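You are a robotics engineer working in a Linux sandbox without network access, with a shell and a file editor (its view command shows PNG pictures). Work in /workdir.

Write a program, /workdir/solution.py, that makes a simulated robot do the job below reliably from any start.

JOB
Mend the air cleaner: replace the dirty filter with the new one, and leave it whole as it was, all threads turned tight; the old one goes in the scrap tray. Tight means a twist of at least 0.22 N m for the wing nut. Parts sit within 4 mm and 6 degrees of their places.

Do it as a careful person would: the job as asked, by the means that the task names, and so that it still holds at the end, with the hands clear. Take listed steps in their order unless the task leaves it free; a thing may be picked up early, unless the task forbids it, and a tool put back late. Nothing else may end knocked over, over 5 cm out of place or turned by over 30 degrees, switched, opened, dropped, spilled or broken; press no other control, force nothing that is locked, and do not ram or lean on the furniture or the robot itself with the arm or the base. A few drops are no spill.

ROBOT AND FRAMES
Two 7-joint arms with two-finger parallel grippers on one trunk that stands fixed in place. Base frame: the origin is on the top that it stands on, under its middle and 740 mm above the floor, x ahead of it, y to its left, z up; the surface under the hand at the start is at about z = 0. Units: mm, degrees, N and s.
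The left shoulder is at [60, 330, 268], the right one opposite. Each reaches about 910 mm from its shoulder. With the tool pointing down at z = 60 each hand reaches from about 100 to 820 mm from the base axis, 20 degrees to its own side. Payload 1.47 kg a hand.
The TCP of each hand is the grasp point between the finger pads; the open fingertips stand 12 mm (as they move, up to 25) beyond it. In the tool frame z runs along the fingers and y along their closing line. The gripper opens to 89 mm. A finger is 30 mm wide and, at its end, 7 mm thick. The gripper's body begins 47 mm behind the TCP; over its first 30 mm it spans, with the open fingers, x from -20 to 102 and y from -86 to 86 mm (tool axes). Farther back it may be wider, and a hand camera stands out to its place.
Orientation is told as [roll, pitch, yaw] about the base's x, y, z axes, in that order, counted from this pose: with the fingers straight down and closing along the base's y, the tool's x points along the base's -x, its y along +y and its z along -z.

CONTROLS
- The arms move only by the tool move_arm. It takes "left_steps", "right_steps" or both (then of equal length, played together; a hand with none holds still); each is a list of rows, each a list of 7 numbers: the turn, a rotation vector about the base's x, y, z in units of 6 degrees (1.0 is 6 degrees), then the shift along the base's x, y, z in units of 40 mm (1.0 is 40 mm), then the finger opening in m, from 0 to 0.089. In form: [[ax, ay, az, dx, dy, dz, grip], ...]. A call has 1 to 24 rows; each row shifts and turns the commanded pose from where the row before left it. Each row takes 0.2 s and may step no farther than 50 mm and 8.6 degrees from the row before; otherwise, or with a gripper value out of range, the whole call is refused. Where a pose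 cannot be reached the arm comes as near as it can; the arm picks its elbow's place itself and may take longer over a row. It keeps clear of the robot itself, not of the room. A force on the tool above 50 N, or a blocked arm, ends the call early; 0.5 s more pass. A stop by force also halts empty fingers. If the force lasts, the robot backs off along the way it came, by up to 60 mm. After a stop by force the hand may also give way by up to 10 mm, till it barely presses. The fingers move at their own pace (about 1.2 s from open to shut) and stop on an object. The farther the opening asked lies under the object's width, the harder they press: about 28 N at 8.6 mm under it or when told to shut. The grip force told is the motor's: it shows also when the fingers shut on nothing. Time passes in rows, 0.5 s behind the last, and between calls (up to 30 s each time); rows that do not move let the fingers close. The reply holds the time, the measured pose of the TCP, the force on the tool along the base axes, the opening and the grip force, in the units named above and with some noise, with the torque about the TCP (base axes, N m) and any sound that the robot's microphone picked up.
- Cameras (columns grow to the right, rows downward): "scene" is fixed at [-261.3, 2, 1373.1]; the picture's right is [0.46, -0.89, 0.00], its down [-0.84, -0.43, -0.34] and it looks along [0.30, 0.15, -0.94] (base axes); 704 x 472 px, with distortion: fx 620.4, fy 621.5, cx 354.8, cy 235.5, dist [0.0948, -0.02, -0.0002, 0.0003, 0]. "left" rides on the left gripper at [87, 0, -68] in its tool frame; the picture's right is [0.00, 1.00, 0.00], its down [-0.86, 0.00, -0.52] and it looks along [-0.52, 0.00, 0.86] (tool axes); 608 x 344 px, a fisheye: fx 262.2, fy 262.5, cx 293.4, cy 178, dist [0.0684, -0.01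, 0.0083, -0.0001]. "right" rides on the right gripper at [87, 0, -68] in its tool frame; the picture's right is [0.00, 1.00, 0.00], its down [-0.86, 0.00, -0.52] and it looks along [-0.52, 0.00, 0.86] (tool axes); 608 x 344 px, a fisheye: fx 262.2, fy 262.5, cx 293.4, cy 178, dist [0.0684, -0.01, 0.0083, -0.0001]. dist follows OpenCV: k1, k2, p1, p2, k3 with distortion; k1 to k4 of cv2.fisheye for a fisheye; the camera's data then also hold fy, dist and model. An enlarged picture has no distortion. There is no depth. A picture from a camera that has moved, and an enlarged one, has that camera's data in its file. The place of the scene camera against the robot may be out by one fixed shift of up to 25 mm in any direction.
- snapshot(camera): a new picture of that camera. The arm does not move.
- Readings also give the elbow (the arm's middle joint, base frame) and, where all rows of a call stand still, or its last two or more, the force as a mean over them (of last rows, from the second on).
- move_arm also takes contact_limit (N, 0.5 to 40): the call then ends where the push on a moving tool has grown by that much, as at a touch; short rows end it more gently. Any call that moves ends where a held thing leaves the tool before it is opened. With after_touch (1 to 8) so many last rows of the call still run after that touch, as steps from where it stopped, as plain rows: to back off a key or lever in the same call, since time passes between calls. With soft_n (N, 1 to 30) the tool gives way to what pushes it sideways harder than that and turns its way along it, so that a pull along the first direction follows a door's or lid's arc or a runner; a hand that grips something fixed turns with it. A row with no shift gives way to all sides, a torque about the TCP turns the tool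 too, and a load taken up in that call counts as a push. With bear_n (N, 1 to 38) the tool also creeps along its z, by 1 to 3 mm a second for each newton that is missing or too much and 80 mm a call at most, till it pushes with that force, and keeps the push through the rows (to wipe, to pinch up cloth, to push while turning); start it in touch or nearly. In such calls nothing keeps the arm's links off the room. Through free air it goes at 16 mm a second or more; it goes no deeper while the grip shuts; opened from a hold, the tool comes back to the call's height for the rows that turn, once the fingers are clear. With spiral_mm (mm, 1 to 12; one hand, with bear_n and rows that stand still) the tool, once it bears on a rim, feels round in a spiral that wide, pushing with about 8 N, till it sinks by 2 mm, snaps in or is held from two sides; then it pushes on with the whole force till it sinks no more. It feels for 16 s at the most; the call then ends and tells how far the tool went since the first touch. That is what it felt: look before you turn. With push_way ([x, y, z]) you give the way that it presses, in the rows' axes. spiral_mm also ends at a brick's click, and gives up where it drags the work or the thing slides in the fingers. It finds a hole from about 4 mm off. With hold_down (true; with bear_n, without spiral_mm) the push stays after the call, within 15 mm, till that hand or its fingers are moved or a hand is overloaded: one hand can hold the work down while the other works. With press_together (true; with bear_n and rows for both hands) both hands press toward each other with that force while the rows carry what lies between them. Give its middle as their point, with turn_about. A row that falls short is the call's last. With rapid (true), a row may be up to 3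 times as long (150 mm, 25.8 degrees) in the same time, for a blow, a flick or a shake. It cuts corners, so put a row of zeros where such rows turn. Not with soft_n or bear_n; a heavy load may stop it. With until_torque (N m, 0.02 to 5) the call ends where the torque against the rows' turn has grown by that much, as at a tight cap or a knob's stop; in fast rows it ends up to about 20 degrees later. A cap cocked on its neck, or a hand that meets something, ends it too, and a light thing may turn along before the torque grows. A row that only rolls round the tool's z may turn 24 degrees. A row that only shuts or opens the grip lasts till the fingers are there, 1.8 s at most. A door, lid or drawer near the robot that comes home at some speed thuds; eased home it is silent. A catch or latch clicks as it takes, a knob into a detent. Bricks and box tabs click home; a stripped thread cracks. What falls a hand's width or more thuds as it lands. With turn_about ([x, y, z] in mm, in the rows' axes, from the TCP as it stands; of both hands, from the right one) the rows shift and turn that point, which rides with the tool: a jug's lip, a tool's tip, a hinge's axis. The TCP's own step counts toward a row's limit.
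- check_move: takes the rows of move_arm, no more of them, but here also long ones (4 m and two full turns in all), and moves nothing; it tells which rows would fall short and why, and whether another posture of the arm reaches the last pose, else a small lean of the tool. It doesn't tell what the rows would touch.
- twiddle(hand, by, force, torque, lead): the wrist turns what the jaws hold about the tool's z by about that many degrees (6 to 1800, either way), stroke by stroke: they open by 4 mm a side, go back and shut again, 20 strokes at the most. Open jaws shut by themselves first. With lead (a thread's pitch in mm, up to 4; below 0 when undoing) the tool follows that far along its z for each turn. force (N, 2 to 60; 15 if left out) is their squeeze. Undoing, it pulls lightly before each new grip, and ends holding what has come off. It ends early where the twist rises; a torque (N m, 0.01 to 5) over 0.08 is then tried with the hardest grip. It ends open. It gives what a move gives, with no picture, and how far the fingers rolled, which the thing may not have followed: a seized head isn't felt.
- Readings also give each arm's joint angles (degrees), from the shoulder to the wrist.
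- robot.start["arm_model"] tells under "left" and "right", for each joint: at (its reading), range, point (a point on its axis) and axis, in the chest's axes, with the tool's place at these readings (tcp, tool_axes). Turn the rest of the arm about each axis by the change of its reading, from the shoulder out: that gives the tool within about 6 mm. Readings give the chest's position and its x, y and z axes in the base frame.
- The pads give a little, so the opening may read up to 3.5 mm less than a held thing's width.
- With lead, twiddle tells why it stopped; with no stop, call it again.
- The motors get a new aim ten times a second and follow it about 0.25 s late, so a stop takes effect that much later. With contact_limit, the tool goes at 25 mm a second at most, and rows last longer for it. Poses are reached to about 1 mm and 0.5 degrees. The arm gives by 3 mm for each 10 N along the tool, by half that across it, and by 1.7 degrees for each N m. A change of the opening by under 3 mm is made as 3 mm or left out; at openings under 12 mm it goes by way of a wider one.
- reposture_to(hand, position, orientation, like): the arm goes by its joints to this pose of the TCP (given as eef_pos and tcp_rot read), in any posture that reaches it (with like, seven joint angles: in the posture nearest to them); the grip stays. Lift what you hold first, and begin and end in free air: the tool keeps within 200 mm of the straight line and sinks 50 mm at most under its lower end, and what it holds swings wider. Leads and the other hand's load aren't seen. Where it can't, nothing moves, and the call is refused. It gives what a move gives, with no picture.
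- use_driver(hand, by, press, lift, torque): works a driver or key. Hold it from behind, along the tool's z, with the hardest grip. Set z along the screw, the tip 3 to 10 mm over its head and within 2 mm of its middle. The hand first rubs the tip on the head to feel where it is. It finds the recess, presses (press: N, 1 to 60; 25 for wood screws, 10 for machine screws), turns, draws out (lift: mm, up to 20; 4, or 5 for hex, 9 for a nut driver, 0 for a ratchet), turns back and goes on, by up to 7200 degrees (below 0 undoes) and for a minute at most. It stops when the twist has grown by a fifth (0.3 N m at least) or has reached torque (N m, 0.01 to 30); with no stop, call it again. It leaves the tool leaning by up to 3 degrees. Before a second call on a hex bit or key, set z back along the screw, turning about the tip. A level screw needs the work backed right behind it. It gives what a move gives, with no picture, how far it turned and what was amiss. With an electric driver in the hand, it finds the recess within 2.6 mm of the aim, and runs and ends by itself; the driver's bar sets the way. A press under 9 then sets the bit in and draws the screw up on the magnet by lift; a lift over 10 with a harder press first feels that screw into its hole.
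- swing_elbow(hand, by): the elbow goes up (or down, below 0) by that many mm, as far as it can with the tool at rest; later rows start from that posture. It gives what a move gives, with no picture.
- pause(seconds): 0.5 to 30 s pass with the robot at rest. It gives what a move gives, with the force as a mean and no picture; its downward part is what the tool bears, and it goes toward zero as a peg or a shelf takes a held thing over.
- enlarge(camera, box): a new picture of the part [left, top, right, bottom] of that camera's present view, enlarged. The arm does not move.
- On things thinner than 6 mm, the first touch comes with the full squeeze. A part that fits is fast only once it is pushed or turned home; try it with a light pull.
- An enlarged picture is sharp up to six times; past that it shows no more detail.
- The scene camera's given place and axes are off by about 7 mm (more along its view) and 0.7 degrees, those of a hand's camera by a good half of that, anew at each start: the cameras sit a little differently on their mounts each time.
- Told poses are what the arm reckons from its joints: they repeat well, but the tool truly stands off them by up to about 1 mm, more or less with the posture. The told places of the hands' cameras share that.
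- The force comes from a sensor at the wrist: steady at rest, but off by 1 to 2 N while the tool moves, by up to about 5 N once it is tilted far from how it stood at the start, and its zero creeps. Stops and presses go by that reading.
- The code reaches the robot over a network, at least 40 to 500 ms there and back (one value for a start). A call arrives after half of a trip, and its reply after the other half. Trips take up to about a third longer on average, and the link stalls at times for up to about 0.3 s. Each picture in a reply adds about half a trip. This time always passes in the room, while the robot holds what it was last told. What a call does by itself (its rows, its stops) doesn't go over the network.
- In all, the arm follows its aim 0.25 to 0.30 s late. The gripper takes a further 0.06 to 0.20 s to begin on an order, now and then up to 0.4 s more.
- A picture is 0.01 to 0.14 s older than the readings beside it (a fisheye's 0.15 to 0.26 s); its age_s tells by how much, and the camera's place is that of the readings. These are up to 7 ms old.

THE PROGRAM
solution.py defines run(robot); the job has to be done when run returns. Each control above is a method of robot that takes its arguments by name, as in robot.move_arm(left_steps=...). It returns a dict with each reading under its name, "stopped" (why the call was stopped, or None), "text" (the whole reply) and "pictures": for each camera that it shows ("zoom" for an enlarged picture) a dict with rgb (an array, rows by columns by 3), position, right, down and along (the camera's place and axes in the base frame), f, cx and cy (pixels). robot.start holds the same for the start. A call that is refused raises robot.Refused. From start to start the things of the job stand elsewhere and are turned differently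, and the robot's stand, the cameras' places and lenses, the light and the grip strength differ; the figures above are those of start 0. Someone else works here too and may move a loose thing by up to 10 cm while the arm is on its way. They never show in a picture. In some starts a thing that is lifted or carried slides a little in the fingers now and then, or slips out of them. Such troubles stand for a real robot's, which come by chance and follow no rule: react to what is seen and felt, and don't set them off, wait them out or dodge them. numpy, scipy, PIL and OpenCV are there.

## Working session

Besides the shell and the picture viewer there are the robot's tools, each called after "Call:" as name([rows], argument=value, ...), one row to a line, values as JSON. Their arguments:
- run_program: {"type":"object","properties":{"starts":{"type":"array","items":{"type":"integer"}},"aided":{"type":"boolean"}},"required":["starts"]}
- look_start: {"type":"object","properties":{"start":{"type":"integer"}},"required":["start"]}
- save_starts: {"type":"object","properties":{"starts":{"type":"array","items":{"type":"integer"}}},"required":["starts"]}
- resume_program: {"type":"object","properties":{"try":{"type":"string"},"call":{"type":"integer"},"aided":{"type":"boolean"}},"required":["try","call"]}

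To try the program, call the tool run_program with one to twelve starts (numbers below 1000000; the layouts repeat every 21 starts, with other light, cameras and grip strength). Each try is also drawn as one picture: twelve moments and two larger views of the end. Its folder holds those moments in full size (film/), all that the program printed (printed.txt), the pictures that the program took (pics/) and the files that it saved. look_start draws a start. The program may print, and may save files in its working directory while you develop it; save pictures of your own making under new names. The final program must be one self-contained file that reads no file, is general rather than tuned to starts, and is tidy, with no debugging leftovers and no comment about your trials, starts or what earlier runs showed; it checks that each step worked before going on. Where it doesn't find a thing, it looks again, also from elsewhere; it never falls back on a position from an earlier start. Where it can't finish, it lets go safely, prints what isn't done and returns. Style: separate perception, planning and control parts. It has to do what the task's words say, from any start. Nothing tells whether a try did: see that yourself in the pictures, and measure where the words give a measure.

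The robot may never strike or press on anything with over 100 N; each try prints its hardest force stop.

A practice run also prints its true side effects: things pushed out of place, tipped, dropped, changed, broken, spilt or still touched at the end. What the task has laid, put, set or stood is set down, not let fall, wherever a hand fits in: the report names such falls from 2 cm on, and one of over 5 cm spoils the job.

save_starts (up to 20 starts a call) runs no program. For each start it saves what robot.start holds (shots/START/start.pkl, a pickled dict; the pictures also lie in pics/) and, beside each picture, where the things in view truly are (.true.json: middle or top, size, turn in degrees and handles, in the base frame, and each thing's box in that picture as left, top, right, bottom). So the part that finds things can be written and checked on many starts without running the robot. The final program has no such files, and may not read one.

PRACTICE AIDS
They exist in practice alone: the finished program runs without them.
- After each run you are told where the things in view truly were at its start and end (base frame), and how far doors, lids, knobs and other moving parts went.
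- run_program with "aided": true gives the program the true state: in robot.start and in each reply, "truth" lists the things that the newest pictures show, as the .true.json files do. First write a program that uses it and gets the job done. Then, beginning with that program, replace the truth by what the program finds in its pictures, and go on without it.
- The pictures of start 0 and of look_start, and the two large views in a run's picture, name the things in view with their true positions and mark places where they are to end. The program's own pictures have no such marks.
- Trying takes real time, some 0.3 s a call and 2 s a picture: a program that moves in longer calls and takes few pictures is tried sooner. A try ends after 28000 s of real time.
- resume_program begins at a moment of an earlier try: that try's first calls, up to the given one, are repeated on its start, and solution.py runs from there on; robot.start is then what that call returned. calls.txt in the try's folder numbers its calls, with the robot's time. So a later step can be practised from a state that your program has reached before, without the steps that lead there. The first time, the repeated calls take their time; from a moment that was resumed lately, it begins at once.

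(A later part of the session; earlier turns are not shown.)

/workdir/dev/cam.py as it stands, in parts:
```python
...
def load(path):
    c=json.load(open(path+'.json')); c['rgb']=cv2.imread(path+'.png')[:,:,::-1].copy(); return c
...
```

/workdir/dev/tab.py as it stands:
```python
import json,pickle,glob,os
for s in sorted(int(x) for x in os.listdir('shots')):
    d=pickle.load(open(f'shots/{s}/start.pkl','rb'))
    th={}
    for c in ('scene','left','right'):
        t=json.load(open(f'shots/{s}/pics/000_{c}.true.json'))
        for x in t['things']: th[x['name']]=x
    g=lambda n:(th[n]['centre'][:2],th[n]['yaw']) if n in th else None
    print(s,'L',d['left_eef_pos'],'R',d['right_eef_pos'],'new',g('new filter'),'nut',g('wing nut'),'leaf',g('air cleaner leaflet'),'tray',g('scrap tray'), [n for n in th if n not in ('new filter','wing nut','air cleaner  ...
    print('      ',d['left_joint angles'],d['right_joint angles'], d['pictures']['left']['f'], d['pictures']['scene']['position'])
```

```bash
cd /workdir; ls; ls dev runs shots; cat dev/lib0.py; cat dev/cam.py; cat dev/kin.py; cat dev/m.py
```

```text
dev
pics
runs
shots
solution.py
start0
dev:
cam.py
e1.py
e10.py
e11.py
e12.py
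e13.py
e14.py
e2.py
e3.py
e4.py
e5.py
e6.py
e7.py
e8.py
e9.py
kin.py
lib0.py
m.py
scenes0.png
scenes1.png
scenes2.png
scenes3.png
tab.py
v.png

runs:
003_start0
004_start0
005_start0
006_start0
007_start0
008_start0
009_start0
010_start0
011_start0
012_start0
013_start0
014_start0
015_start0
016_start0

shots:
0
1
10
11
12
13
14
15
16
17
18
19
2
20
21
22
3
4
42
5
6
7
8
9
import numpy as np, cv2
from scipy.spatial.transform import Rotation as Rot
R0=np.diag([-1.,1.,-1.])
def rot_of(rpy): return Rot.from_euler('xyz',rpy,degrees=True).as_matrix()@R0
def rpy_of(R): return Rot.from_matrix(R@R0).as_euler('xyz',degrees=True)
class Arm:
    def __init__(s,W,side):
        s.W=W; s.side=side; s.grip=min(0.089,W.last[side+'_finger_gap']/1000+0.0003)
    @property
    def pos(s): return np.array(s.W.last[s.side+'_eef_pos'],float)
    @property
    def R(s): return rot_of(s.W.last[s.side+'_tcp_rot'])
    def rows(s,p=None,rpy=None,grip=None,step=30,turn=8,p0=None,Rs=None):
        p0=s.pos if p0 is None else p0; Rs=s.R if Rs is None else Rs
        d=np.zeros(3) if p is None else np.array(p,float)-p0
        rv=np.zeros(3) if rpy is None else np.degrees(Rot.from_matrix(rot_of(rpy)@Rs.T).as_rotvec())
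        n=max(1,int(np.ceil(max(np.linalg.norm(d)/step,np.linalg.norm(rv)/turn))))
        g=s.grip if grip is None else grip/1000
        return [[*map(float,rv/n/6),*map(float,d/n/40),g]]*n
    def run(s,rows,**kw):
        for i in range(0,len(rows),24):
            r=s.W.call('move_arm',**{s.side+'_steps':rows[i:i+24]},**kw)
            s.grip=rows[-1][6]
            if r['stopped']: break
        s.show(); return r
    def show(s):
        r=s.W.last; h=s.side
        print(h,'t',r['clock'],'pos',r[h+'_eef_pos'],'rot',r[h+'_tcp_rot'],'F',r[h+'_contact_force'],'T',r[h+'_wrist_torque'],'gap',r[h+'_finger_gap'],r[h+'_gripper_force'],'q',r[h+'_joint angles'],'STOP' if r['stopped'] else '',r['stopped'] or '',r.get('sound',''))
    def go(s,p=None,rpy=None,grip=None,step=30,turn=8,**kw):
        return s.run(s.rows(p,rpy,grip,step,turn),**kw)
    def by(s,d,**kw): return s.go(s.pos+np.array(d,float),**kw)
class World:
    def __init__(s,robot):
        s.robot=robot; s.last=robot.start; s.L=Arm(s,'left'); s.R=Arm(s,'right')
    def call(s,name,**kw):
        r=getattr(s.robot,name)(**kw)
        if 'left_eef_pos' in r: s.last=r
        return r
import sys
def project(c,P):
    P=np.asarray(P,float); A=np.array([c['right'],c['down'],c['along']],float)
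    q=(P-np.array(c['position']))@A.T
    z=np.maximum(q[...,2],1e-6); x=q[...,0]/z; y=q[...,1]/z
    m=c.get('model'); d=c.get('dist')
    if m=='fisheye':
        r=np.hypot(q[...,0],q[...,1]); th=np.arctan2(r,q[...,2]); t2=th*th
        s=th*(1+t2*(d[0]+t2*(d[1]+t2*(d[2]+t2*d[3]))))/np.maximum(r,1e-9); x=q[...,0]*s; y=q[...,1]*s
    return np.stack([c['cx']+c['f']*x,c['cy']+c.get('fy',c['f'])*y],-1)
FISH=dict(f=262.2,fy=262.5,cx=293.4,cy=178.,dist=[0.0684,-0.01,0.0083,-0.0001],model='fisheye')
def cam_of(arm):
    R=arm.R
    return dict(FISH,position=arm.pos+R@np.array([87,0,-68.]),right=R@np.array([0,1.,0]),down=R@np.array([-.8557,0,-.5175]),along=R@np.array([-.5175,0,.8557]))
def zoom(arm,P,half):
    c=cam_of(arm); u,v=project(c,P); h=max(half*262/np.linalg.norm(np.array(P)-c['position']),20)
    box=[int(max(0,u-h)),int(max(0,v-h)),int(min(607,u+h)),int(min(343,v+h))]
    r=arm.W.robot.enlarge(camera=arm.side,box=box); print('zoom',box,r['text']); return r
def truth(r,*names):
    t=r.get('truth',[]); t=t['things'] if isinstance(t,dict) else t
    for x in t:
        if not names or any(n in x['name'] for n in names): print('   ',{k:v for k,v in x.items() if k!='box'})
def roll(arm,deg,dz=0,step=24,grip=None,**kw):
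    n=int(np.ceil(abs(deg)/step)); g=arm.grip if grip is None else grip/1000
    return arm.run([[0,0,deg/n/6,0,0,dz/n/40,g]]*n,**kw)
def jaws(arm,mm): return arm.run([[0,0,0,0,0,0,mm/1000]])
def chk(arm,*poses,grip=60):
    rows=[]; p=arm.pos; R=arm.R
    for P,rpy in poses:
        Rn=rot_of(rpy); rv=np.degrees(Rot.from_matrix(Rn@R.T).as_rotvec())
        rows.append([*map(float,rv/6),*map(float,(np.array(P)-p)/40),grip/1000]); p=np.array(P,float); R=Rn
    t=arm.W.robot.check_move(**{arm.side+'_steps':rows})['text']
    print('  chk',poses[-1],'->',t.replace('\n',' ')[:260])
def repos(arm,p,rpy,like=None):
    try:
        kw={} if like is None else dict(like=[float(v) for v in like])
        r=arm.W.call('reposture_to',hand=arm.side,position=[float(v) for v in p],orientation=[float(v) for v in rpy],**kw); arm.show(); print('   elbow',r[arm.side+'_elbow'])
    except arm.W.robot.Refused as e: print('refused',e)
def fine(arm,p,rpy,tol=0.25,n=3,**kw):
    arm.go(p,rpy,**kw)
    for i in range(n):
        if np.linalg.norm(arm.pos-np.array(p))<tol: break
        arm.go(p,rpy)
def still(arm,n=3): return arm.run([[0,0,0,0,0,0,arm.grip]]*n)
import numpy as np, cv2, json, pickle
def load(path):
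    c=json.load(open(path+'.json')); c['rgb']=cv2.imread(path+'.png')[:,:,::-1].copy(); return c
def project(c,P):
    P=np.asarray(P,float); A=np.array([c['right'],c['down'],c['along']],float)
    q=(P-np.array(c['position']))@A.T
    z=np.maximum(q[...,2],1e-6); x=q[...,0]/z; y=q[...,1]/z
    m=c.get('model'); d=c.get('dist')
    if m=='fisheye':
        r=np.hypot(q[...,0],q[...,1]); th=np.arctan2(r,q[...,2]); t2=th*th
        s=th*(1+t2*(d[0]+t2*(d[1]+t2*(d[2]+t2*d[3]))))/np.maximum(r,1e-9); x=q[...,0]*s; y=q[...,1]*s
    elif m=='radial':
        r2=x*x+y*y; k=1+r2*(d[0]+r2*(d[1]+r2*d[4]))
        x,y=x*k+2*d[2]*x*y+d[3]*(r2+2*x*x), y*k+d[2]*(r2+2*y*y)+2*d[3]*x*y
    return np.stack([c['cx']+c['f']*x,c['cy']+c.get('fy',c['f'])*y],-1)
def ray(c,uv):
    uv=np.asarray(uv,float); x=(uv[...,0]-c['cx'])/c['f']; y=(uv[...,1]-c['cy'])/c.get('fy',c['f'])
    m=c.get('model'); d=c.get('dist')
    if m=='fisheye':
        rd=np.maximum(np.hypot(x,y),1e-9); th=rd.copy()
        for _ in range(12):
            t2=th*th; th=rd/(1+t2*(d[0]+t2*(d[1]+t2*(d[2]+t2*d[3]))))
        v=np.stack([x/rd*np.sin(th),y/rd*np.sin(th),np.cos(th)],-1)
    else:
        if m=='radial':
            x0,y0=x,y
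            for _ in range(12):
                r2=x*x+y*y; k=1+r2*(d[0]+r2*(d[1]+r2*d[4])); x=x0/k; y=y0/k
        v=np.stack([x,y,np.ones_like(x)],-1); v/=np.linalg.norm(v,axis=-1,keepdims=True)
    return v@np.array([c['right'],c['down'],c['along']],float)
def on_plane(c,uv,z):
    v=ray(c,uv); p=np.array(c['position']); return p+v*((z-p[2])/v[...,2])[...,None]
def topview(c,x0,x1,y0,y1,z,res):
    xs=np.arange(x1,x0,-res); ys=np.arange(y1,y0,-res)
    X,Y=np.meshgrid(xs,ys,indexing='ij'); uv=project(c,np.stack([X,Y,np.full_like(X,z)],-1)).astype(np.float32)
    return cv2.remap(c['rgb'],uv[...,0],uv[...,1],cv2.INTER_LINEAR)
import numpy as np, pickle
from scipy.spatial.transform import Rotation as Rot
from scipy.optimize import least_squares
R0=np.diag([-1.,1.,-1.])
def rot_of(rpy): return Rot.from_euler('xyz',rpy,degrees=True).as_matrix()@R0
def rpy_of(R): return Rot.from_matrix(R@R0).as_euler('xyz',degrees=True)
S=pickle.load(open('/workdir/shots/0/start.pkl','rb'))
def fk(side,q,S=S):
    m=S['arm_model'][side]; R=np.eye(3); t=np.zeros(3); pts=[]
    for a,p,ax,v in zip(m['at'],m['point'],m['axis'],q):
        p=np.array(p); ax=np.array(ax)/np.linalg.norm(ax); pts.append(R@p+t)
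        Rj=Rot.from_rotvec(ax*np.radians(v-a)).as_matrix()
        t=t+R@(p-Rj@p); R=R@Rj
    c=np.array(S['chest position'])
    return R@np.array(m['tcp'])+t+c, R@np.array(m['tool_axes']).T, np.array(pts)+c
def ik(side,p,rpy,like,w=(1,1,1,.1,.1,.1,.1)):
    Rt=rot_of(rpy); rg=np.array(S['arm_model'][side]['range'])
    def f(q):
        a,R,_=fk(side,q)
        return np.r_[a-p,np.degrees(Rot.from_matrix(R@Rt.T).as_rotvec())*5,0.01*np.array(w)*(q-like)]
    r=least_squares(f,np.clip(like,rg[:,0]+.1,rg[:,1]-.1),bounds=(rg[:,0],rg[:,1]))
    return r.x.round(1),np.linalg.norm(r.fun[:6]).round(2)
if __name__=='__main__':
    np.set_printoptions(precision=1,suppress=True)
    a,R,pts=fk('right',[155.9,-27.6,-77.0,137.5,-34.2,53.9,-168.1]); print(a,rpy_of(R))
    for p,y,like in [((300,560,300),0,[-140,0,95,110,0,70,140]),((250,560,300),45,[-140,0,95,110,0,70,140]),((330,560,330),45,[-140,-10,95,110,0,70,140]),((200,600,300),60,[-120,0,60,110,0,70,140]),((330,580,330),45,[-100,10,60,110,0,70,140])]:
        q,e=ik('left',np.array(p),[0,0,y],np.array(like,float)); print(p,y,q,e); print(fk('left',q)[2][[2,3,4]])
    for y in (60,0,-90,-180):
        q,e=ik('right',np.array([157,170,110]),[0,0,y],np.array([79,10,0,110,0,60,-101-y],float)); print(y,q,e,fk('right',q)[2][[3,4]])
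    for y in (0,-45,-90,-135,-180,90):
        q,e=ik('left',np.array([190,120,50]),[0,0,y],np.array([58,10,0,150,0,30,(-122+y+180)%360-180],float)); print(y,q,e,fk('left',q)[2][[3,4]])
import sys,glob,cv2,numpy as np,os
# montage: m.py run pattern-or-numbers... 
run=sys.argv[1]
d=sorted(glob.glob(f'/workdir/runs/{run}*'))[-1] if not os.path.isdir(run) else run
fs=sorted(glob.glob(d+'/pics/*.png'),key=lambda f:int(os.path.basename(f).split('_')[0]))
args=sys.argv[2:]; W=400; cols=3
for a in list(args):
    if a.startswith('w='): W=int(a[2:]); args.remove(a)
    if a.startswith('c='): cols=int(a[2:]); args.remove(a)
sel=[]
for a in args:
    if a.isdigit(): sel+=[f for f in fs if int(os.path.basename(f).split('_')[0])==int(a)]
    elif '-' in a and a.replace('-','').isdigit():
        lo,hi=map(int,a.split('-')); sel+=[f for f in fs if lo<=int(os.path.basename(f).split('_')[0])<=hi]
    else: sel+=[f for f in fs if a in f]
if not args: sel=[f for f in fs if '000_' not in f]
ims=[]
for f in sel:
    im=cv2.imread(f); h,w=im.shape[:2]; im=cv2.resize(im,(W,int(h*W/w)),interpolation=cv2.INTER_AREA)
    cv2.putText(im,os.path.basename(f)[:-4],(4,16),0,.55,(0,255,255),1); ims.append(im)
rows=[]
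for i in range(0,len(ims),cols):
    r=ims[i:i+cols]; H=max(x.shape[0] for x in r)
    r=[np.pad(x,((0,H-x.shape[0]),(0,0),(0,0))) for x in r]+[np.zeros((H,W,3),np.uint8)]*(cols-len(r)); rows.append(np.hstack(r))
cv2.imwrite('/workdir/dev/v.png',np.vstack(rows)); print(d,len(ims))
```

View /workdir/start0/pics/000_scene.png

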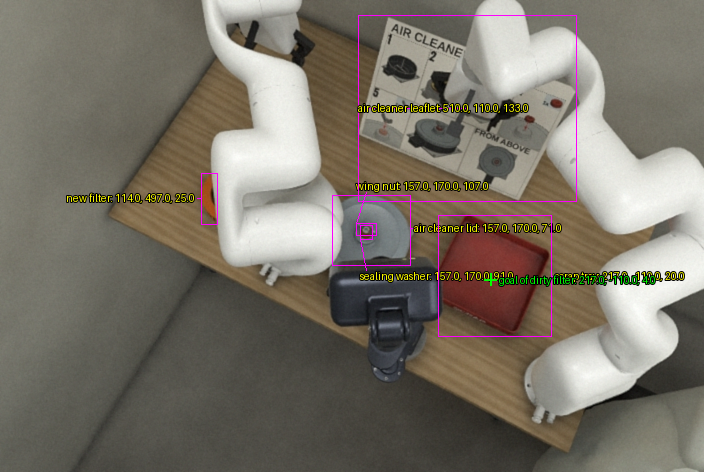

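```bash
cd /workdir; for n in 9 10 11 12 13 14; do echo "--- e$n"; cat dev/e$n.py; done; python dev/tab.py
```

```text
--- e9
def run(robot):
    W=World(robot); R=W.R; L=W.L
    R.go([280,60,230],[0,0,-160])
    r=W.call('swing_elbow',hand='right',by=100); R.show(); print(r['right_elbow'],r['text'][-400:])
    repos(R,[280,60,230],[0,0,-160],[60,0,0,115,0,65,40])
    r=W.call('swing_elbow',hand='right',by=100); R.show(); print(r['right_elbow'])
    R.go([157,170,180],[0,0,-180],grip=42)
    r=W.call('swing_elbow',hand='right',by=100); R.show(); print(r['right_elbow'])
    R.go([157,170-59,110],[0,0,-180])
    robot.snapshot(camera='right')
    R.go([157,170-59,65],[0,0,-180],contact_limit=5); jaws(R,0); still(R)
    robot.snapshot(camera='right')
    R.by([0,0,105],contact_limit=10); still(R)
    r=robot.snapshot(camera='right'); truth(r,'filter')
    R.go([217,-110-59,170],[0,0,-180]);R.go([217,-110-59,70],[0,0,-180])
    r=R.by([0,0,-24],step=1,contact_limit=3); still(R)
    jaws(R,45); R.by([0,0,80]); r=robot.snapshot(camera='right'); truth(r,'filter')
    R.go([230,0,180],[0,0,-180]);R.go([157,170,160],[0,0,-180])
    zoom(R,[157,170,50],130)
    R.go([230,170,120],[0,-25,-180])
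    zoom(R,[157,170,40],70)
    R.go([300,-50,250],[0,0,-180])
    L.go([100,600,400],[0,0,60])
    repos(L,[114,560,200],[0,0,-90],[-77,-40,0,150,0,70,13])
    robot.snapshot(camera='left')
    for y in (0,-90,-180):
        chk(L,((114,556,50),[0,0,y]))
--- e10
def run(robot):
    W=World(robot); R=W.R; L=W.L
    R.go([400,-280,250],[0,0,-180])
    B=np.array([60,330.]); F=np.array([114,497.]); C=np.array([157,170.])
    def pol(az,r,z): return [B[0]+r*np.cos(np.radians(az)),B[1]+r*np.sin(np.radians(az)),z]
    az=np.degrees(np.arctan2(*(F-B)[::-1])); r=np.linalg.norm(F-B)+57.5
    L.go(pol(az,r,100),[0,0,az-90],grip=40); robot.snapshot(camera='left')
    L.go(pol(az,r,60),[0,0,az-90],contact_limit=5); jaws(L,0)
    L.by([0,0,120]); still(L); t=robot.snapshot(camera='left'); truth(t,'new')
    az2=np.degrees(np.arctan2(*(C-B)[::-1])); r2=np.linalg.norm(C-B)+57.5
    for a in np.linspace(az,az2,6)[1:]: L.go(pol(a,260 if a!=az2 else r2,180),[0,0,a-90])
    t=robot.snapshot(camera='left'); truth(t,'new')
    L.go(pol(az2,r2,100),[0,0,az2-90],contact_limit=5)
    t=robot.snapshot(camera='left'); truth(t,'new')
    L.by([0,0,-30],step=1.5,contact_limit=4); still(L)
    jaws(L,34); t=robot.snapshot(camera='left'); truth(t,'new')
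    L.by([0,0,110]); t=robot.snapshot(camera='left'); truth(t,'new')
    for a,rr,z in ((-30,290,260),(10,330,380),(60,330,500),(100,330,550),(135,370,550)): L.go(pol(a,rr,z),[0,0,a-90])
    R.go([500,-289,110],[0,0,-180],grip=64); zoom(R,[501,-289,31],40)
    R.go([501,-289,46],[0,0,-180],contact_limit=5); jaws(R,0);zoom(R,[501,-289,31],40)
    R.by([0,0,120]); R.go([330,-200,170],[0,0,-180]); R.go([220,0,170],[0,0,-180]); R.go([157,170,165],[0,0,-180])
    t=robot.snapshot(camera='right'); truth(t,'lid')
    R.go([157,170,135],[0,0,-180],contact_limit=4)
    R.by([0,0,-40],step=2,contact_limit=4); still(R)
    t=zoom(R,[157,170,86],40); truth(t,'lid')
--- e11
def run(robot):
    W=World(robot); R=W.R; L=W.L
    jaws(R,64); R.by([0,0,60]); R.go([300,-100,160],[0,0,-180],grip=44)
    R.go([342,-339,70],[0,0,-180]); R.go([342,-339,27],[0,0,-180],contact_limit=4); jaws(R,0)
    t=zoom(R,[342,-339,9],30); truth(t,'wash')
    R.by([0,0,120]); R.go([230,0,150],[0,0,-180])
    repos(R,[230,0,150],[0,0,-180],[63,-18,0,145,0,50,63])
    R.go([157,170,140],[0,0,-180])
    t=zoom(R,[157,170,110],30); truth(t,'wash')
    R.by([0,0,-32],step=1.5,contact_limit=3); still(R)
    t=zoom(R,[157,170,95],30); truth(t,'wash')
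    jaws(R,40); R.by([0,0,40]); R.go([300,-100,160],[0,0,-180],grip=62)
    R.go([340,-269,70],[0,0,-89]); R.go([340,-269,28],[0,0,-89],contact_limit=4); jaws(R,0)
    t=zoom(R,[340,-269,12],35); truth(t,'nut')
    R.by([0,0,120]); R.go([230,0,150],[0,0,-20])
    repos(R,[230,0,150],[0,0,0],[63,-18,0,145,0,50,-117])
    R.go([157,170,145],[0,0,0])
    t=zoom(R,[157,170,112],35); truth(t,'nut')
--- e12
def run(robot):
    W=World(robot); R=W.R; L=W.L; R.grip=0.0
    def say(r): print('    >',' | '.join(l for l in r['text'].split('\n') if not l.startswith(('left_','right_','chest','clock','right joints'))))
    truth(robot.start,'nut','lid','new')
    R.go([158,169,137],[0,0,0])
    r=R.by([0,0,-14],step=1,contact_limit=3); t=zoom(R,[157,170,105],35); truth(t,'nut')
    r=R.run([[0,0,0,0,0,0,0]]*6,bear_n=5,soft_n=1); say(r); t=zoom(R,[157,170,105],35); truth(t,'nut')
    r=R.run([[0,0,-15/6,0,0,0,0]]*12,bear_n=5,soft_n=1); say(r); t=zoom(R,[157,170,105],35); truth(t,'nut')
    r=R.by([0,0,5],step=1,contact_limit=7); still(R); say(r); t=zoom(R,[157,170,105],35); truth(t,'nut')
--- e13
def run(robot):
    W=World(robot); R=W.R; L=W.L; R.grip=0.0
    def say(r): print('    >',' | '.join(l for l in r['text'].split('\n') if not l.startswith(('left_','right_','chest','clock','right joints'))))
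    import io,contextlib
    for k in range(26):
        with contextlib.redirect_stdout(io.StringIO()):
            R.run([[0,0,0,0,0,0,.056]]*2+[[0,0,22.5/6,0,0,0,.056]]*8+[[0,0,0,0,0,0,0]])
            r=R.run([[0,0,-15/6,0,0,-0.5/12/40,0]]*12,until_torque=0.12)
        print(k,end=' '); R.show()
        if r['stopped']: break
    say(r)
    still(R)
    t=zoom(R,[157,170,100],35); truth(t,'nut')
    for i in range(22):
        r=R.run([[0,0,-2/6,0,0,0,0]]*2+[[0,0,0,0,0,0,0]]*2); say(r)
        if r['right_finger_gap']<40: break
    t=zoom(R,[157,170,100],35); truth(t,'nut')
--- e14
def run(robot):
    W=World(robot); R=W.R; L=W.L; R.grip=0.0
    def say(r):
        s=' | '.join(l for l in r['text'].split('\n') if not l.startswith(('left_','right_','chest','clock','right joints')))
        if s: print('    >',s)
    def nut(): truth(robot.snapshot(camera='right'),'nut')
    jaws(R,58); R.go([157.3,169.6,123],[0,0,-90]); jaws(R,0); still(R); zoom(R,[157,170,105],35)
    for i in range(6):
        r=R.run([[0,0,5/6,0,0,0,0]]*2+[[0,0,0,0,0,0,0]]*2); say(r); nut()
    roll(R,20); nut()
    for i in range(30):
        r=R.run([[0,0,-2.5/6,0,0,0,0]]*2+[[0,0,0,0,0,0,0]]*2); say(r); nut()
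        if r['right_finger_gap']>25: break
    t=zoom(R,[157,170,100],35)
0 L [303.7, 439.2, 384.1] R [385.7, 69.9, 328.0] new ([114.0, 497.0], -4.0) nut ([157.0, 170.0], -90.0) leaf ([510.0, 110.0], -88.0) tray ([217.0, -110.0], -90.0) []
       [-49.9, -41.5, 15.3, 124.7, 10.0, 95.7, 142.7] [48.3, 7.3, 2.7, 91.8, -0.3, 81.0, -128.9] 262.2 [-261.3    2.  1373.1]
1 L [421.3, 485.7, 357.1] R [390.6, 27.6, 402.7] new ([212.0, 502.0], -59.0) nut ([157.0, 170.0], -90.0) leaf ([462.0, 106.0], -94.0) tray None []
       [-47.0, -17.4, 19.7, 112.3, 5.8, 84.2, 151.2] [41.5, 4.0, 6.1, 83.5, -0.4, 92.6, -132.4] 262.2 [-256.   232.8 1391.7]
2 L [440.2, 461.0, 349.1] R [462.5, 6.9, 349.3] new ([293.0, 446.0], 75.0) nut ([157.0, 170.0], -90.0) leaf ([510.0, 285.0], -91.0) tray ([217.0, -110.0], -90.0) []
       [-53.6, -17.2, 29.0, 112.2, 8.3, 83.0, 153.3] [31.7, 9.8, 9.4, 85.2, -1.6, 85.1, -138.9] 262.2 [ -96.7    8.5 1019.5]
3 L [386.8, 510.9, 346.5] R [462.7, 14.3, 366.6] new ([237.0, 457.0], 104.0) nut ([157.0, 170.0], -90.0) leaf ([464.0, 213.0], -95.0) tray None []
       [-53.3, -21.7, 19.5, 117.5, 7.2, 83.1, 144.2] [36.4, 11.4, 4.9, 80.1, -1.1, 88.5, -138.8] 262.2 [ -82.5  177.5 1041.8]
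4 L [376.3, 518.6, 314.4] R [387.5, 55.1, 314.8] new ([255.0, 440.0], -24.0) nut ([157.0, 170.0], -90.0) leaf ([461.0, 58.0], -94.0) tray ([217.0, -110.0], -90.0) []
       [-35.5, -21.7, 3.9, 124.1, 1.5, 77.5, 147.7] [45.3, 5.2, 4.5, 96.5, -0.3, 78.4, -130.1] 262.2 [-208.    53.6 1386.3]
5 L [410.6, 492.2, 334.2] R [388.9, 43.8, 301.1] new ([247.0, 454.0], 68.0) nut ([157.0, 170.0], -90.0) leaf ([462.0, 49.0], -83.0) tray ([217.0, -110.0], -90.0) []
       [-58.4, -20.8, 27.7, 117.7, 9.6, 81.0, 146.2] [42.1, 3.7, 6.8, 100.6, -0.4, 75.8, -131.0] 262.2 [-5.0200e+01  4.0000e-01  1.0516e+03]
6 L [346.7, 363.8, 355.2] R [319.0, 31.3, 399.6] new ([363.0, 445.0], 121.0) nut ([157.0, 170.0], -90.0) leaf ([519.0, 96.0], -91.0) tray ([217.0, -110.0], -90.0) []
       [-51.6, -43.9, 28.1, 127.2, 19.1, 92.9, 150.4] [49.4, -5.0, 4.6, 94.2, 0.4, 90.7, -125.9] 262.2 [ -66.8  -45.3 1021.2]
7 L [411.0, 489.0, 313.6] R [391.3, 1.5, 384.2] new ([172.0, 553.0], -50.0) nut ([157.0, 170.0], -90.0) leaf ([505.0, 228.0], -88.0) tray ([217.0, -110.0], -90.0) []
       [-57.1, -21.0, 27.4, 121.2, 9.7, 77.7, 146.7] [40.4, -0.8, 4.6, 92.1, 0.0, 88.6, -135.1] 262.2 [ -67.8 -273.6  962.8]
8 L [315.3, 445.5, 391.3] R [317.6, 38.9, 383.7] new ([253.0, 545.0], -73.0) nut ([157.0, 170.0], -90.0) leaf ([492.0, 261.0], -89.0) tray ([217.0, -110.0], -90.0) []
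       [-48.4, -38.3, 14.7, 121.9, 9.1, 95.4, 144.1] [48.7, -4.6, 5.9, 96.4, 0.5, 88.1, -125.4] 262.2 [ -54.8  185.4 1108.5]
9 L [430.2, 458.8, 357.0] R [462.4, 20.0, 321.8] new ([286.0, 376.0], -78.0) nut ([157.0, 170.0], -90.0) leaf ([509.0, 134.0], -96.0) tray ([217.0, -110.0], -90.0) []
       [-38.2, -17.3, 15.8, 112.7, 4.7, 84.0, 156.4] [31.7, 11.1, 10.6, 88.1, -2.0, 81.0, -137.5] 262.2 [ -38.9   -2.5 1039.6]
10 L [336.3, 459.7, 369.8] R [462.2, 25.2, 331.9] new ([264.0, 474.0], -156.0) nut ([157.0, 170.0], -90.0) leaf ([504.0, 115.0], -93.0) tray ([217.0, -110.0], -90.0) []
       [-44.2, -33.8, 12.9, 123.2, 7.1, 90.0, 146.5] [34.2, 11.8, 8.4, 85.5, -1.7, 82.8, -137.4] 262.2 [ -82.4   40.7 1041.7]
11 L [355.1, 525.4, 365.9] R [388.2, 51.5, 315.0] new ([209.0, 403.0], -17.0) nut ([157.0, 170.0], -90.0) leaf ([478.0, 272.0], -102.0) tray ([217.0, -110.0], -90.0) []
       [-38.0, -23.6, 3.4, 117.3, 1.4, 86.3, 145.0] [45.2, 4.7, 4.3, 97.1, -0.4, 78.2, -130.4] 262.2 [-154.3   70.  1022.9]
12 L [363.0, 527.9, 322.2] R [386.1, 64.2, 317.3] new ([228.0, 408.0], 133.0) nut ([157.0, 170.0], -90.0) leaf ([517.0, 91.0], -88.0) tray ([217.0, -110.0], -90.0) []
       [-51.6, -23.7, 14.9, 123.7, 6.1, 79.4, 141.0] [43.4, 6.4, 7.5, 94.7, -0.8, 79.0, -129.0] 262.2 [ -22.4  -48.4 1039.2]
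13 L [414.5, 516.5, 312.5] R [460.9, 40.1, 341.3] new ([230.0, 465.0], -79.0) nut ([157.0, 170.0], -90.0) leaf ([464.0, 257.0], -100.0) tray ([217.0, -110.0], -90.0) []
       [-51.9, -16.4, 20.9, 118.7, 6.0, 76.9, 146.8] [38.2, 14.0, 5.4, 81.0, -1.3, 85.1, -136.4] 262.2 [-120.    17.6 1017.7]
14 L [343.8, 396.3, 344.8] R [388.4, 51.8, 356.4] new ([202.0, 429.0], 6.0) nut ([157.0, 170.0], -90.0) leaf ([457.0, 212.0], -94.0) tray ([217.0, -110.0], -90.0) []
       [-49.2, -41.1, 23.7, 129.2, 15.3, 89.4, 149.0] [43.8, 5.4, 5.9, 89.4, -0.5, 85.2, -130.2] 262.2 [-217.1 -348.7  832.1]
15 L [344.9, 521.4, 332.8] R [387.2, 58.5, 314.7] new ([240.0, 544.0], -96.0) nut ([157.0, 170.0], -90.0) leaf ([527.0, 140.0], -91.0) tray ([217.0, -110.0], -90.0) []
       [-40.2, -26.5, 4.8, 124.9, 2.2, 81.5, 143.9] [43.0, 5.6, 7.3, 96.0, -0.7, 78.4, -129.6] 262.2 [ -16.4   74.1 1093.1]
16 L [401.5, 499.5, 341.8] R [316.4, 51.7, 402.0] new ([251.0, 397.0], -163.0) nut ([157.0, 170.0], -90.0) leaf ([484.0, 178.0], -92.0) tray ([217.0, -110.0], -90.0) []
       [-53.9, -20.7, 22.5, 117.2, 7.8, 82.2, 146.2] [51.4, -1.8, 4.6, 90.3, 0.1, 91.5, -124.0] 262.2 [-196.9  147.4 1390.1]
17 L [153.2, 608.6, 380.9] R [390.5, 28.5, 333.4] new ([237.0, 494.0], -151.0) nut ([157.0, 170.0], -90.0) leaf ([462.0, 61.0], -89.0) tray ([217.0, -110.0], -90.0) []
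       [-99.2, -36.9, 17.8, 122.2, 10.5, 93.3, 95.7] [15.8, 1.8, 32.2, 97.9, -1.1, 80.5, -132.0] 262.2 [-326.3   -8.9 1364.8]
18 L [405.4, 471.4, 378.5] R [318.8, 33.6, 377.8] new ([218.0, 493.0], -34.0) nut ([157.0, 170.0], -90.0) leaf ([515.0, 191.0], -93.0) tray ([217.0, -110.0], -90.0) []
       [-47.6, -20.9, 19.9, 111.6, 7.0, 88.3, 150.9] [49.9, -5.5, 4.3, 98.4, 0.4, 87.1, -125.8] 262.2 [ -39.6  -69.6 1047. ]
19 L [388.9, 498.8, 318.7] R [388.2, 51.8, 345.7] new ([208.0, 470.0], -137.0) nut ([157.0, 170.0], -90.0) leaf ([510.0, 67.0], -96.0) tray ([217.0, -110.0], -90.0) []
       [-43.3, -22.0, 13.3, 123.1, 5.1, 78.4, 148.1] [43.2, 5.1, 6.5, 91.6, -0.6, 83.2, -130.2] 262.2 [ -49.8    5.  1056. ]
20 L [311.0, 389.9, 384.5] R [319.1, 28.0, 368.1] new ([270.0, 377.0], -49.0) nut ([157.0, 170.0], -90.0) leaf ([526.0, 161.0], -92.0) tray ([217.0, -110.0], -90.0) []
       [-43.1, -43.9, 16.9, 125.4, 11.7, 97.1, 150.8] [49.0, -6.6, 4.7, 101.2, 0.5, 85.4, -126.4] 262.2 [ -29.6    3.2 1028.3]
21 L [398.8, 460.0, 376.5] R [462.5, 11.1, 329.6] new ([114.0, 497.0], -4.0) nut ([157.0, 170.0], -90.0) leaf ([510.0, 110.0], -88.0) tray ([217.0, -110.0], -90.0) []
       [-62.1, -26.0, 30.6, 113.4, 13.1, 89.6, 145.9] [29.7, 10.0, 11.9, 88.2, -2.1, 82.0, -138.3] 262.2 [-418.7 -449.8 1098.5]
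22 L [410.7, 430.7, 375.5] R [387.9, 49.1, 302.5] new ([212.0, 502.0], -59.0) nut ([157.0, 170.0], -90.0) leaf ([462.0, 106.0], -94.0) tray ([217.0, -110.0], -90.0) []
       [-112.2, -59.8, 49.2, 109.1, 44.8, 111.6, 118.1] [44.4, 4.3, 5.0, 99.5, -0.4, 76.1, -130.6] 262.2 [-365.8 -404.8 1184.8]
42 L [416.8, 454.9, 303.3] R [462.8, 0.2, 366.6] new ([114.0, 497.0], -4.0) nut ([157.0, 170.0], -90.0) leaf ([510.0, 110.0], -88.0) tray ([217.0, -110.0], -90.0) []
       [-31.3, -20.0, 10.2, 124.2, 3.6, 75.5, 157.4] [27.2, 9.7, 13.8, 82.6, -2.3, 88.0, -139.1] 262.2 [-177.9  110.5 1022.9]
```

```bash
cd /workdir; for r in runs/*; do echo $r $(ls $r/pics/*.png | wc -l) $(wc -l < $r/calls.txt); done; cat shots/0/pics/000_right.json; echo; cat shots/0/pics/000_right.true.json; python - <<'E'
import pickle
S=pickle.load(open('/workdir/shots/0/start.pkl','rb'))
print(S.keys()); print(S['arm_model']); print(S['text'])
E
```

```text
runs/003_start0 8 14
runs/004_start0 9 18
runs/005_start0 5 44
runs/006_start0 6 71
runs/007_start0 10 19
runs/008_start0 5 51
runs/009_start0 3 101
runs/010_start0 13 178
runs/011_start0 8 212
runs/012_start0 10 253
runs/013_start0 6 280
runs/014_start0 5 290
runs/015_start0 3 327
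runs/016_start0 34 395
{"position": [299.0, 68.9, 395.0], "right": [0.0016, 1.0, 0.0007], "down": [0.8557, -0.0017, 0.5174], "along": [0.5174, -0.0002, -0.8557], "f": 262.2, "cx": 293.4, "cy": 178.0, "fy": 262.5, "dist": [0.0684, -0.01, 0.0083, -0.0001], "model": "fisheye", "age_s": 0.227}
{"time_s": 0.0, "things": [{"name": "new filter", "centre": [114.0, 497.0, 25.0], "size": [138.0, 138.0, 50.0], "yaw": -4.0, "tilt": 0, "foot_top_z": [0.0, 50.0], "box": [487, -111, 595, 24]}, {"name": "air cleaner lid", "centre": [157.0, 170.0, 71.0], "size": [199.0, 199.0, 31.0], "yaw": -90.0, "tilt": 0, "foot_top_z": [55.0, 86.0], "box": [295, -146, 497, 25]}, {"name": "sealing washer", "centre": [157.0, 170.0, 91.0], "size": [26.0, 26.0, 9.0], "yaw": -90.0, "tilt": 0, "foot_top_z": [86.0, 95.0], "box": [373, -105, 411, -72]}, {"name": "wing nut", "centre": [157.0, 170.0, 107.0], "size": [46.0, 14.0, 24.0], "yaw": -90.0, "tilt": 0, "foot_top_z": [95.0, 119.0], "box": [373, -106, 430, -76]}, {"name": "cleaner scrap", "top": [217.0, -110.0, 4.0], "size": [204.0, 204.0], "yaw": -90.0}, {"name": "air cleaner leaflet", "centre": [510.0, 110.0, 133.0], "size": [420.0, 193.0, 265.0], "yaw": -88.0, "tilt": 0, "foot_top_z": [0.0, 265.0], "box": [154, 111, 515, 328]}, {"name": "scrap tray", "centre": [217.0, -110.0, 20.0], "size": [210.0, 210.0, 40.0], "yaw": -90.0, "tilt": 0, "foot_top_z": [0.0, 40.0], "box": [43, -111, 255, 81]}]}dict_keys(['stopped', 'text', 'clock', 'left_eef_pos', 'left_tcp_rot', 'left_contact_force', 'left_wrist_torque', 'left_finger_gap', 'left_gripper_force', 'left_joint angles', 'left_elbow', 'right_eef_pos', 'right_tcp_rot', 'right_contact_force', 'right_wrist_torque', 'right_finger_gap', 'right_gripper_force', 'right_joint angles', 'right_elbow', 'chest position',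 'chest axes', 'pictures', 'arm_model'])
{'left': {'at': [-49.86, -41.46, 15.25, 124.69, 10.04, 95.66, 142.65], 'range': [[-175.0, 175.0], [-116.0, 118.0], [-175.0, 175.0], [-3.0, 181.0], [-175.0, 175.0], [-95.0, 178.0], [-175.0, 175.0]], 'point': [[60.0, 330.0, 0.0], [60.0, 330.0, 0.0], [-65.1, 181.7, 219.6], [-30.0, 201.8, 253.2], [243.3, 393.0, 362.9], [243.3, 393.0, 362.9], [303.7, 439.1, 265.9]], 'axis': [[0.0, 0.0, -1.0], [-0.7645, 0.6447, 0.0], [0.4268, 0.5061, -0.7494], [-0.6104, 0.7727, 0.1742], [-0.7915, -0.6031, -0.0988], [-0.6061, 0.7954, 0.0007], [0.0003, -0.0006, 1.0]], 'slides': [False, False, False, False, False, False, False], 'tcp': [303.7, 439.2, 116.1], 'tool_axes': [[-1.0, 0.0007, 0.0003], [0.0007, 1.0, 0.0006], [-0.0003, 0.0006, -1.0]]}, 'right': {'at': [48.34, 7.28, 2.69, 91.77, -0.32, 80.97, -128.89], 'range': [[-175.0, 175.0], [-116.0, 118.0], [-175.0, 175.0], [-3.0, 181.0], [-175.0, 175.0], [-95.0, 178.0], [-175.0, 175.0]], 'point': [[60.0, -330.0, 0.0], [60.0, -330.0, 0.0], [84.7, -302.3, 290.7], [117.4, -261.8, 284.0], [338.0, 10.5, 306.8], [338.0, 10.5, 306.8], [385.7, 69.6, 209.7]], 'axis': [[0.0, 0.0, 1.0], [-0.7471, 0.6648, 0.0], [0.0842, 0.0947, 0.9919], [-0.7772, 0.6292, 0.006], [0.6207, 0.7682, -0.1571], [-0.7778, 0.6285, 0.0004], [-0.0004, 0.0001, -1.0]], 'slides': [False, False, False, False, False, False, False], 'tcp': [385.7, 69.7, 59.9], 'tool_axes': [[-1.0, 0.001, 0.0004], [0.001, 1.0, 0.0001], [-0.0004, 0.0001, -1.0]]}}
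clock: 0.0
left_eef_pos: [303.7, 439.2, 384.1]
left_tcp_rot: [0.0, 0.0, 0.0]
left_contact_force: [0.0, 0.0, 0.0]
left_wrist_torque: [0.0, 0.0, 0.0]
left_finger_gap: 88.7
left_gripper_force: 0.1
left_joint angles: [-49.9, -41.5, 15.3, 124.7, 10.0, 95.7, 142.7]
left_elbow: [-30.1, 201.9, 521.0]
right_eef_pos: [385.7, 69.9, 328.0]
right_tcp_rot: [0.0, 0.0, -0.1]
right_contact_force: [0.0, 0.0, 0.0]
right_wrist_torque: [0.0, 0.0, 0.0]
right_finger_gap: 88.7
right_gripper_force: 0.0
right_joint angles: [48.3, 7.3, 2.7, 91.8, -0.3, 81.0, -128.9]
right_elbow: [117.1, -261.9, 551.9]
chest position: [-0.1, 0.0, 267.8]
chest axes: [[1.0, 0.0, 0.0], [0.0, 1.0, 0.0], [0.0, 0.0, 1.0]]
```

```bash
cd /workdir; python dev/m.py 003 c=2 w=608; cp dev/v.png dev/v1.png; python dev/m.py 004 c=3 w=500; cp dev/v.png dev/v2.png; python dev/m.py 007 c=3 w=500; cp dev/v.png dev/v3.png; python dev/m.py 012 c=3 w=500; cp dev/v.png dev/v4.png
```

```text
/workdir/runs/003_start0 5
/workdir/runs/004_start0 6
/workdir/runs/007_start0 7
/workdir/runs/012_start0 10
```

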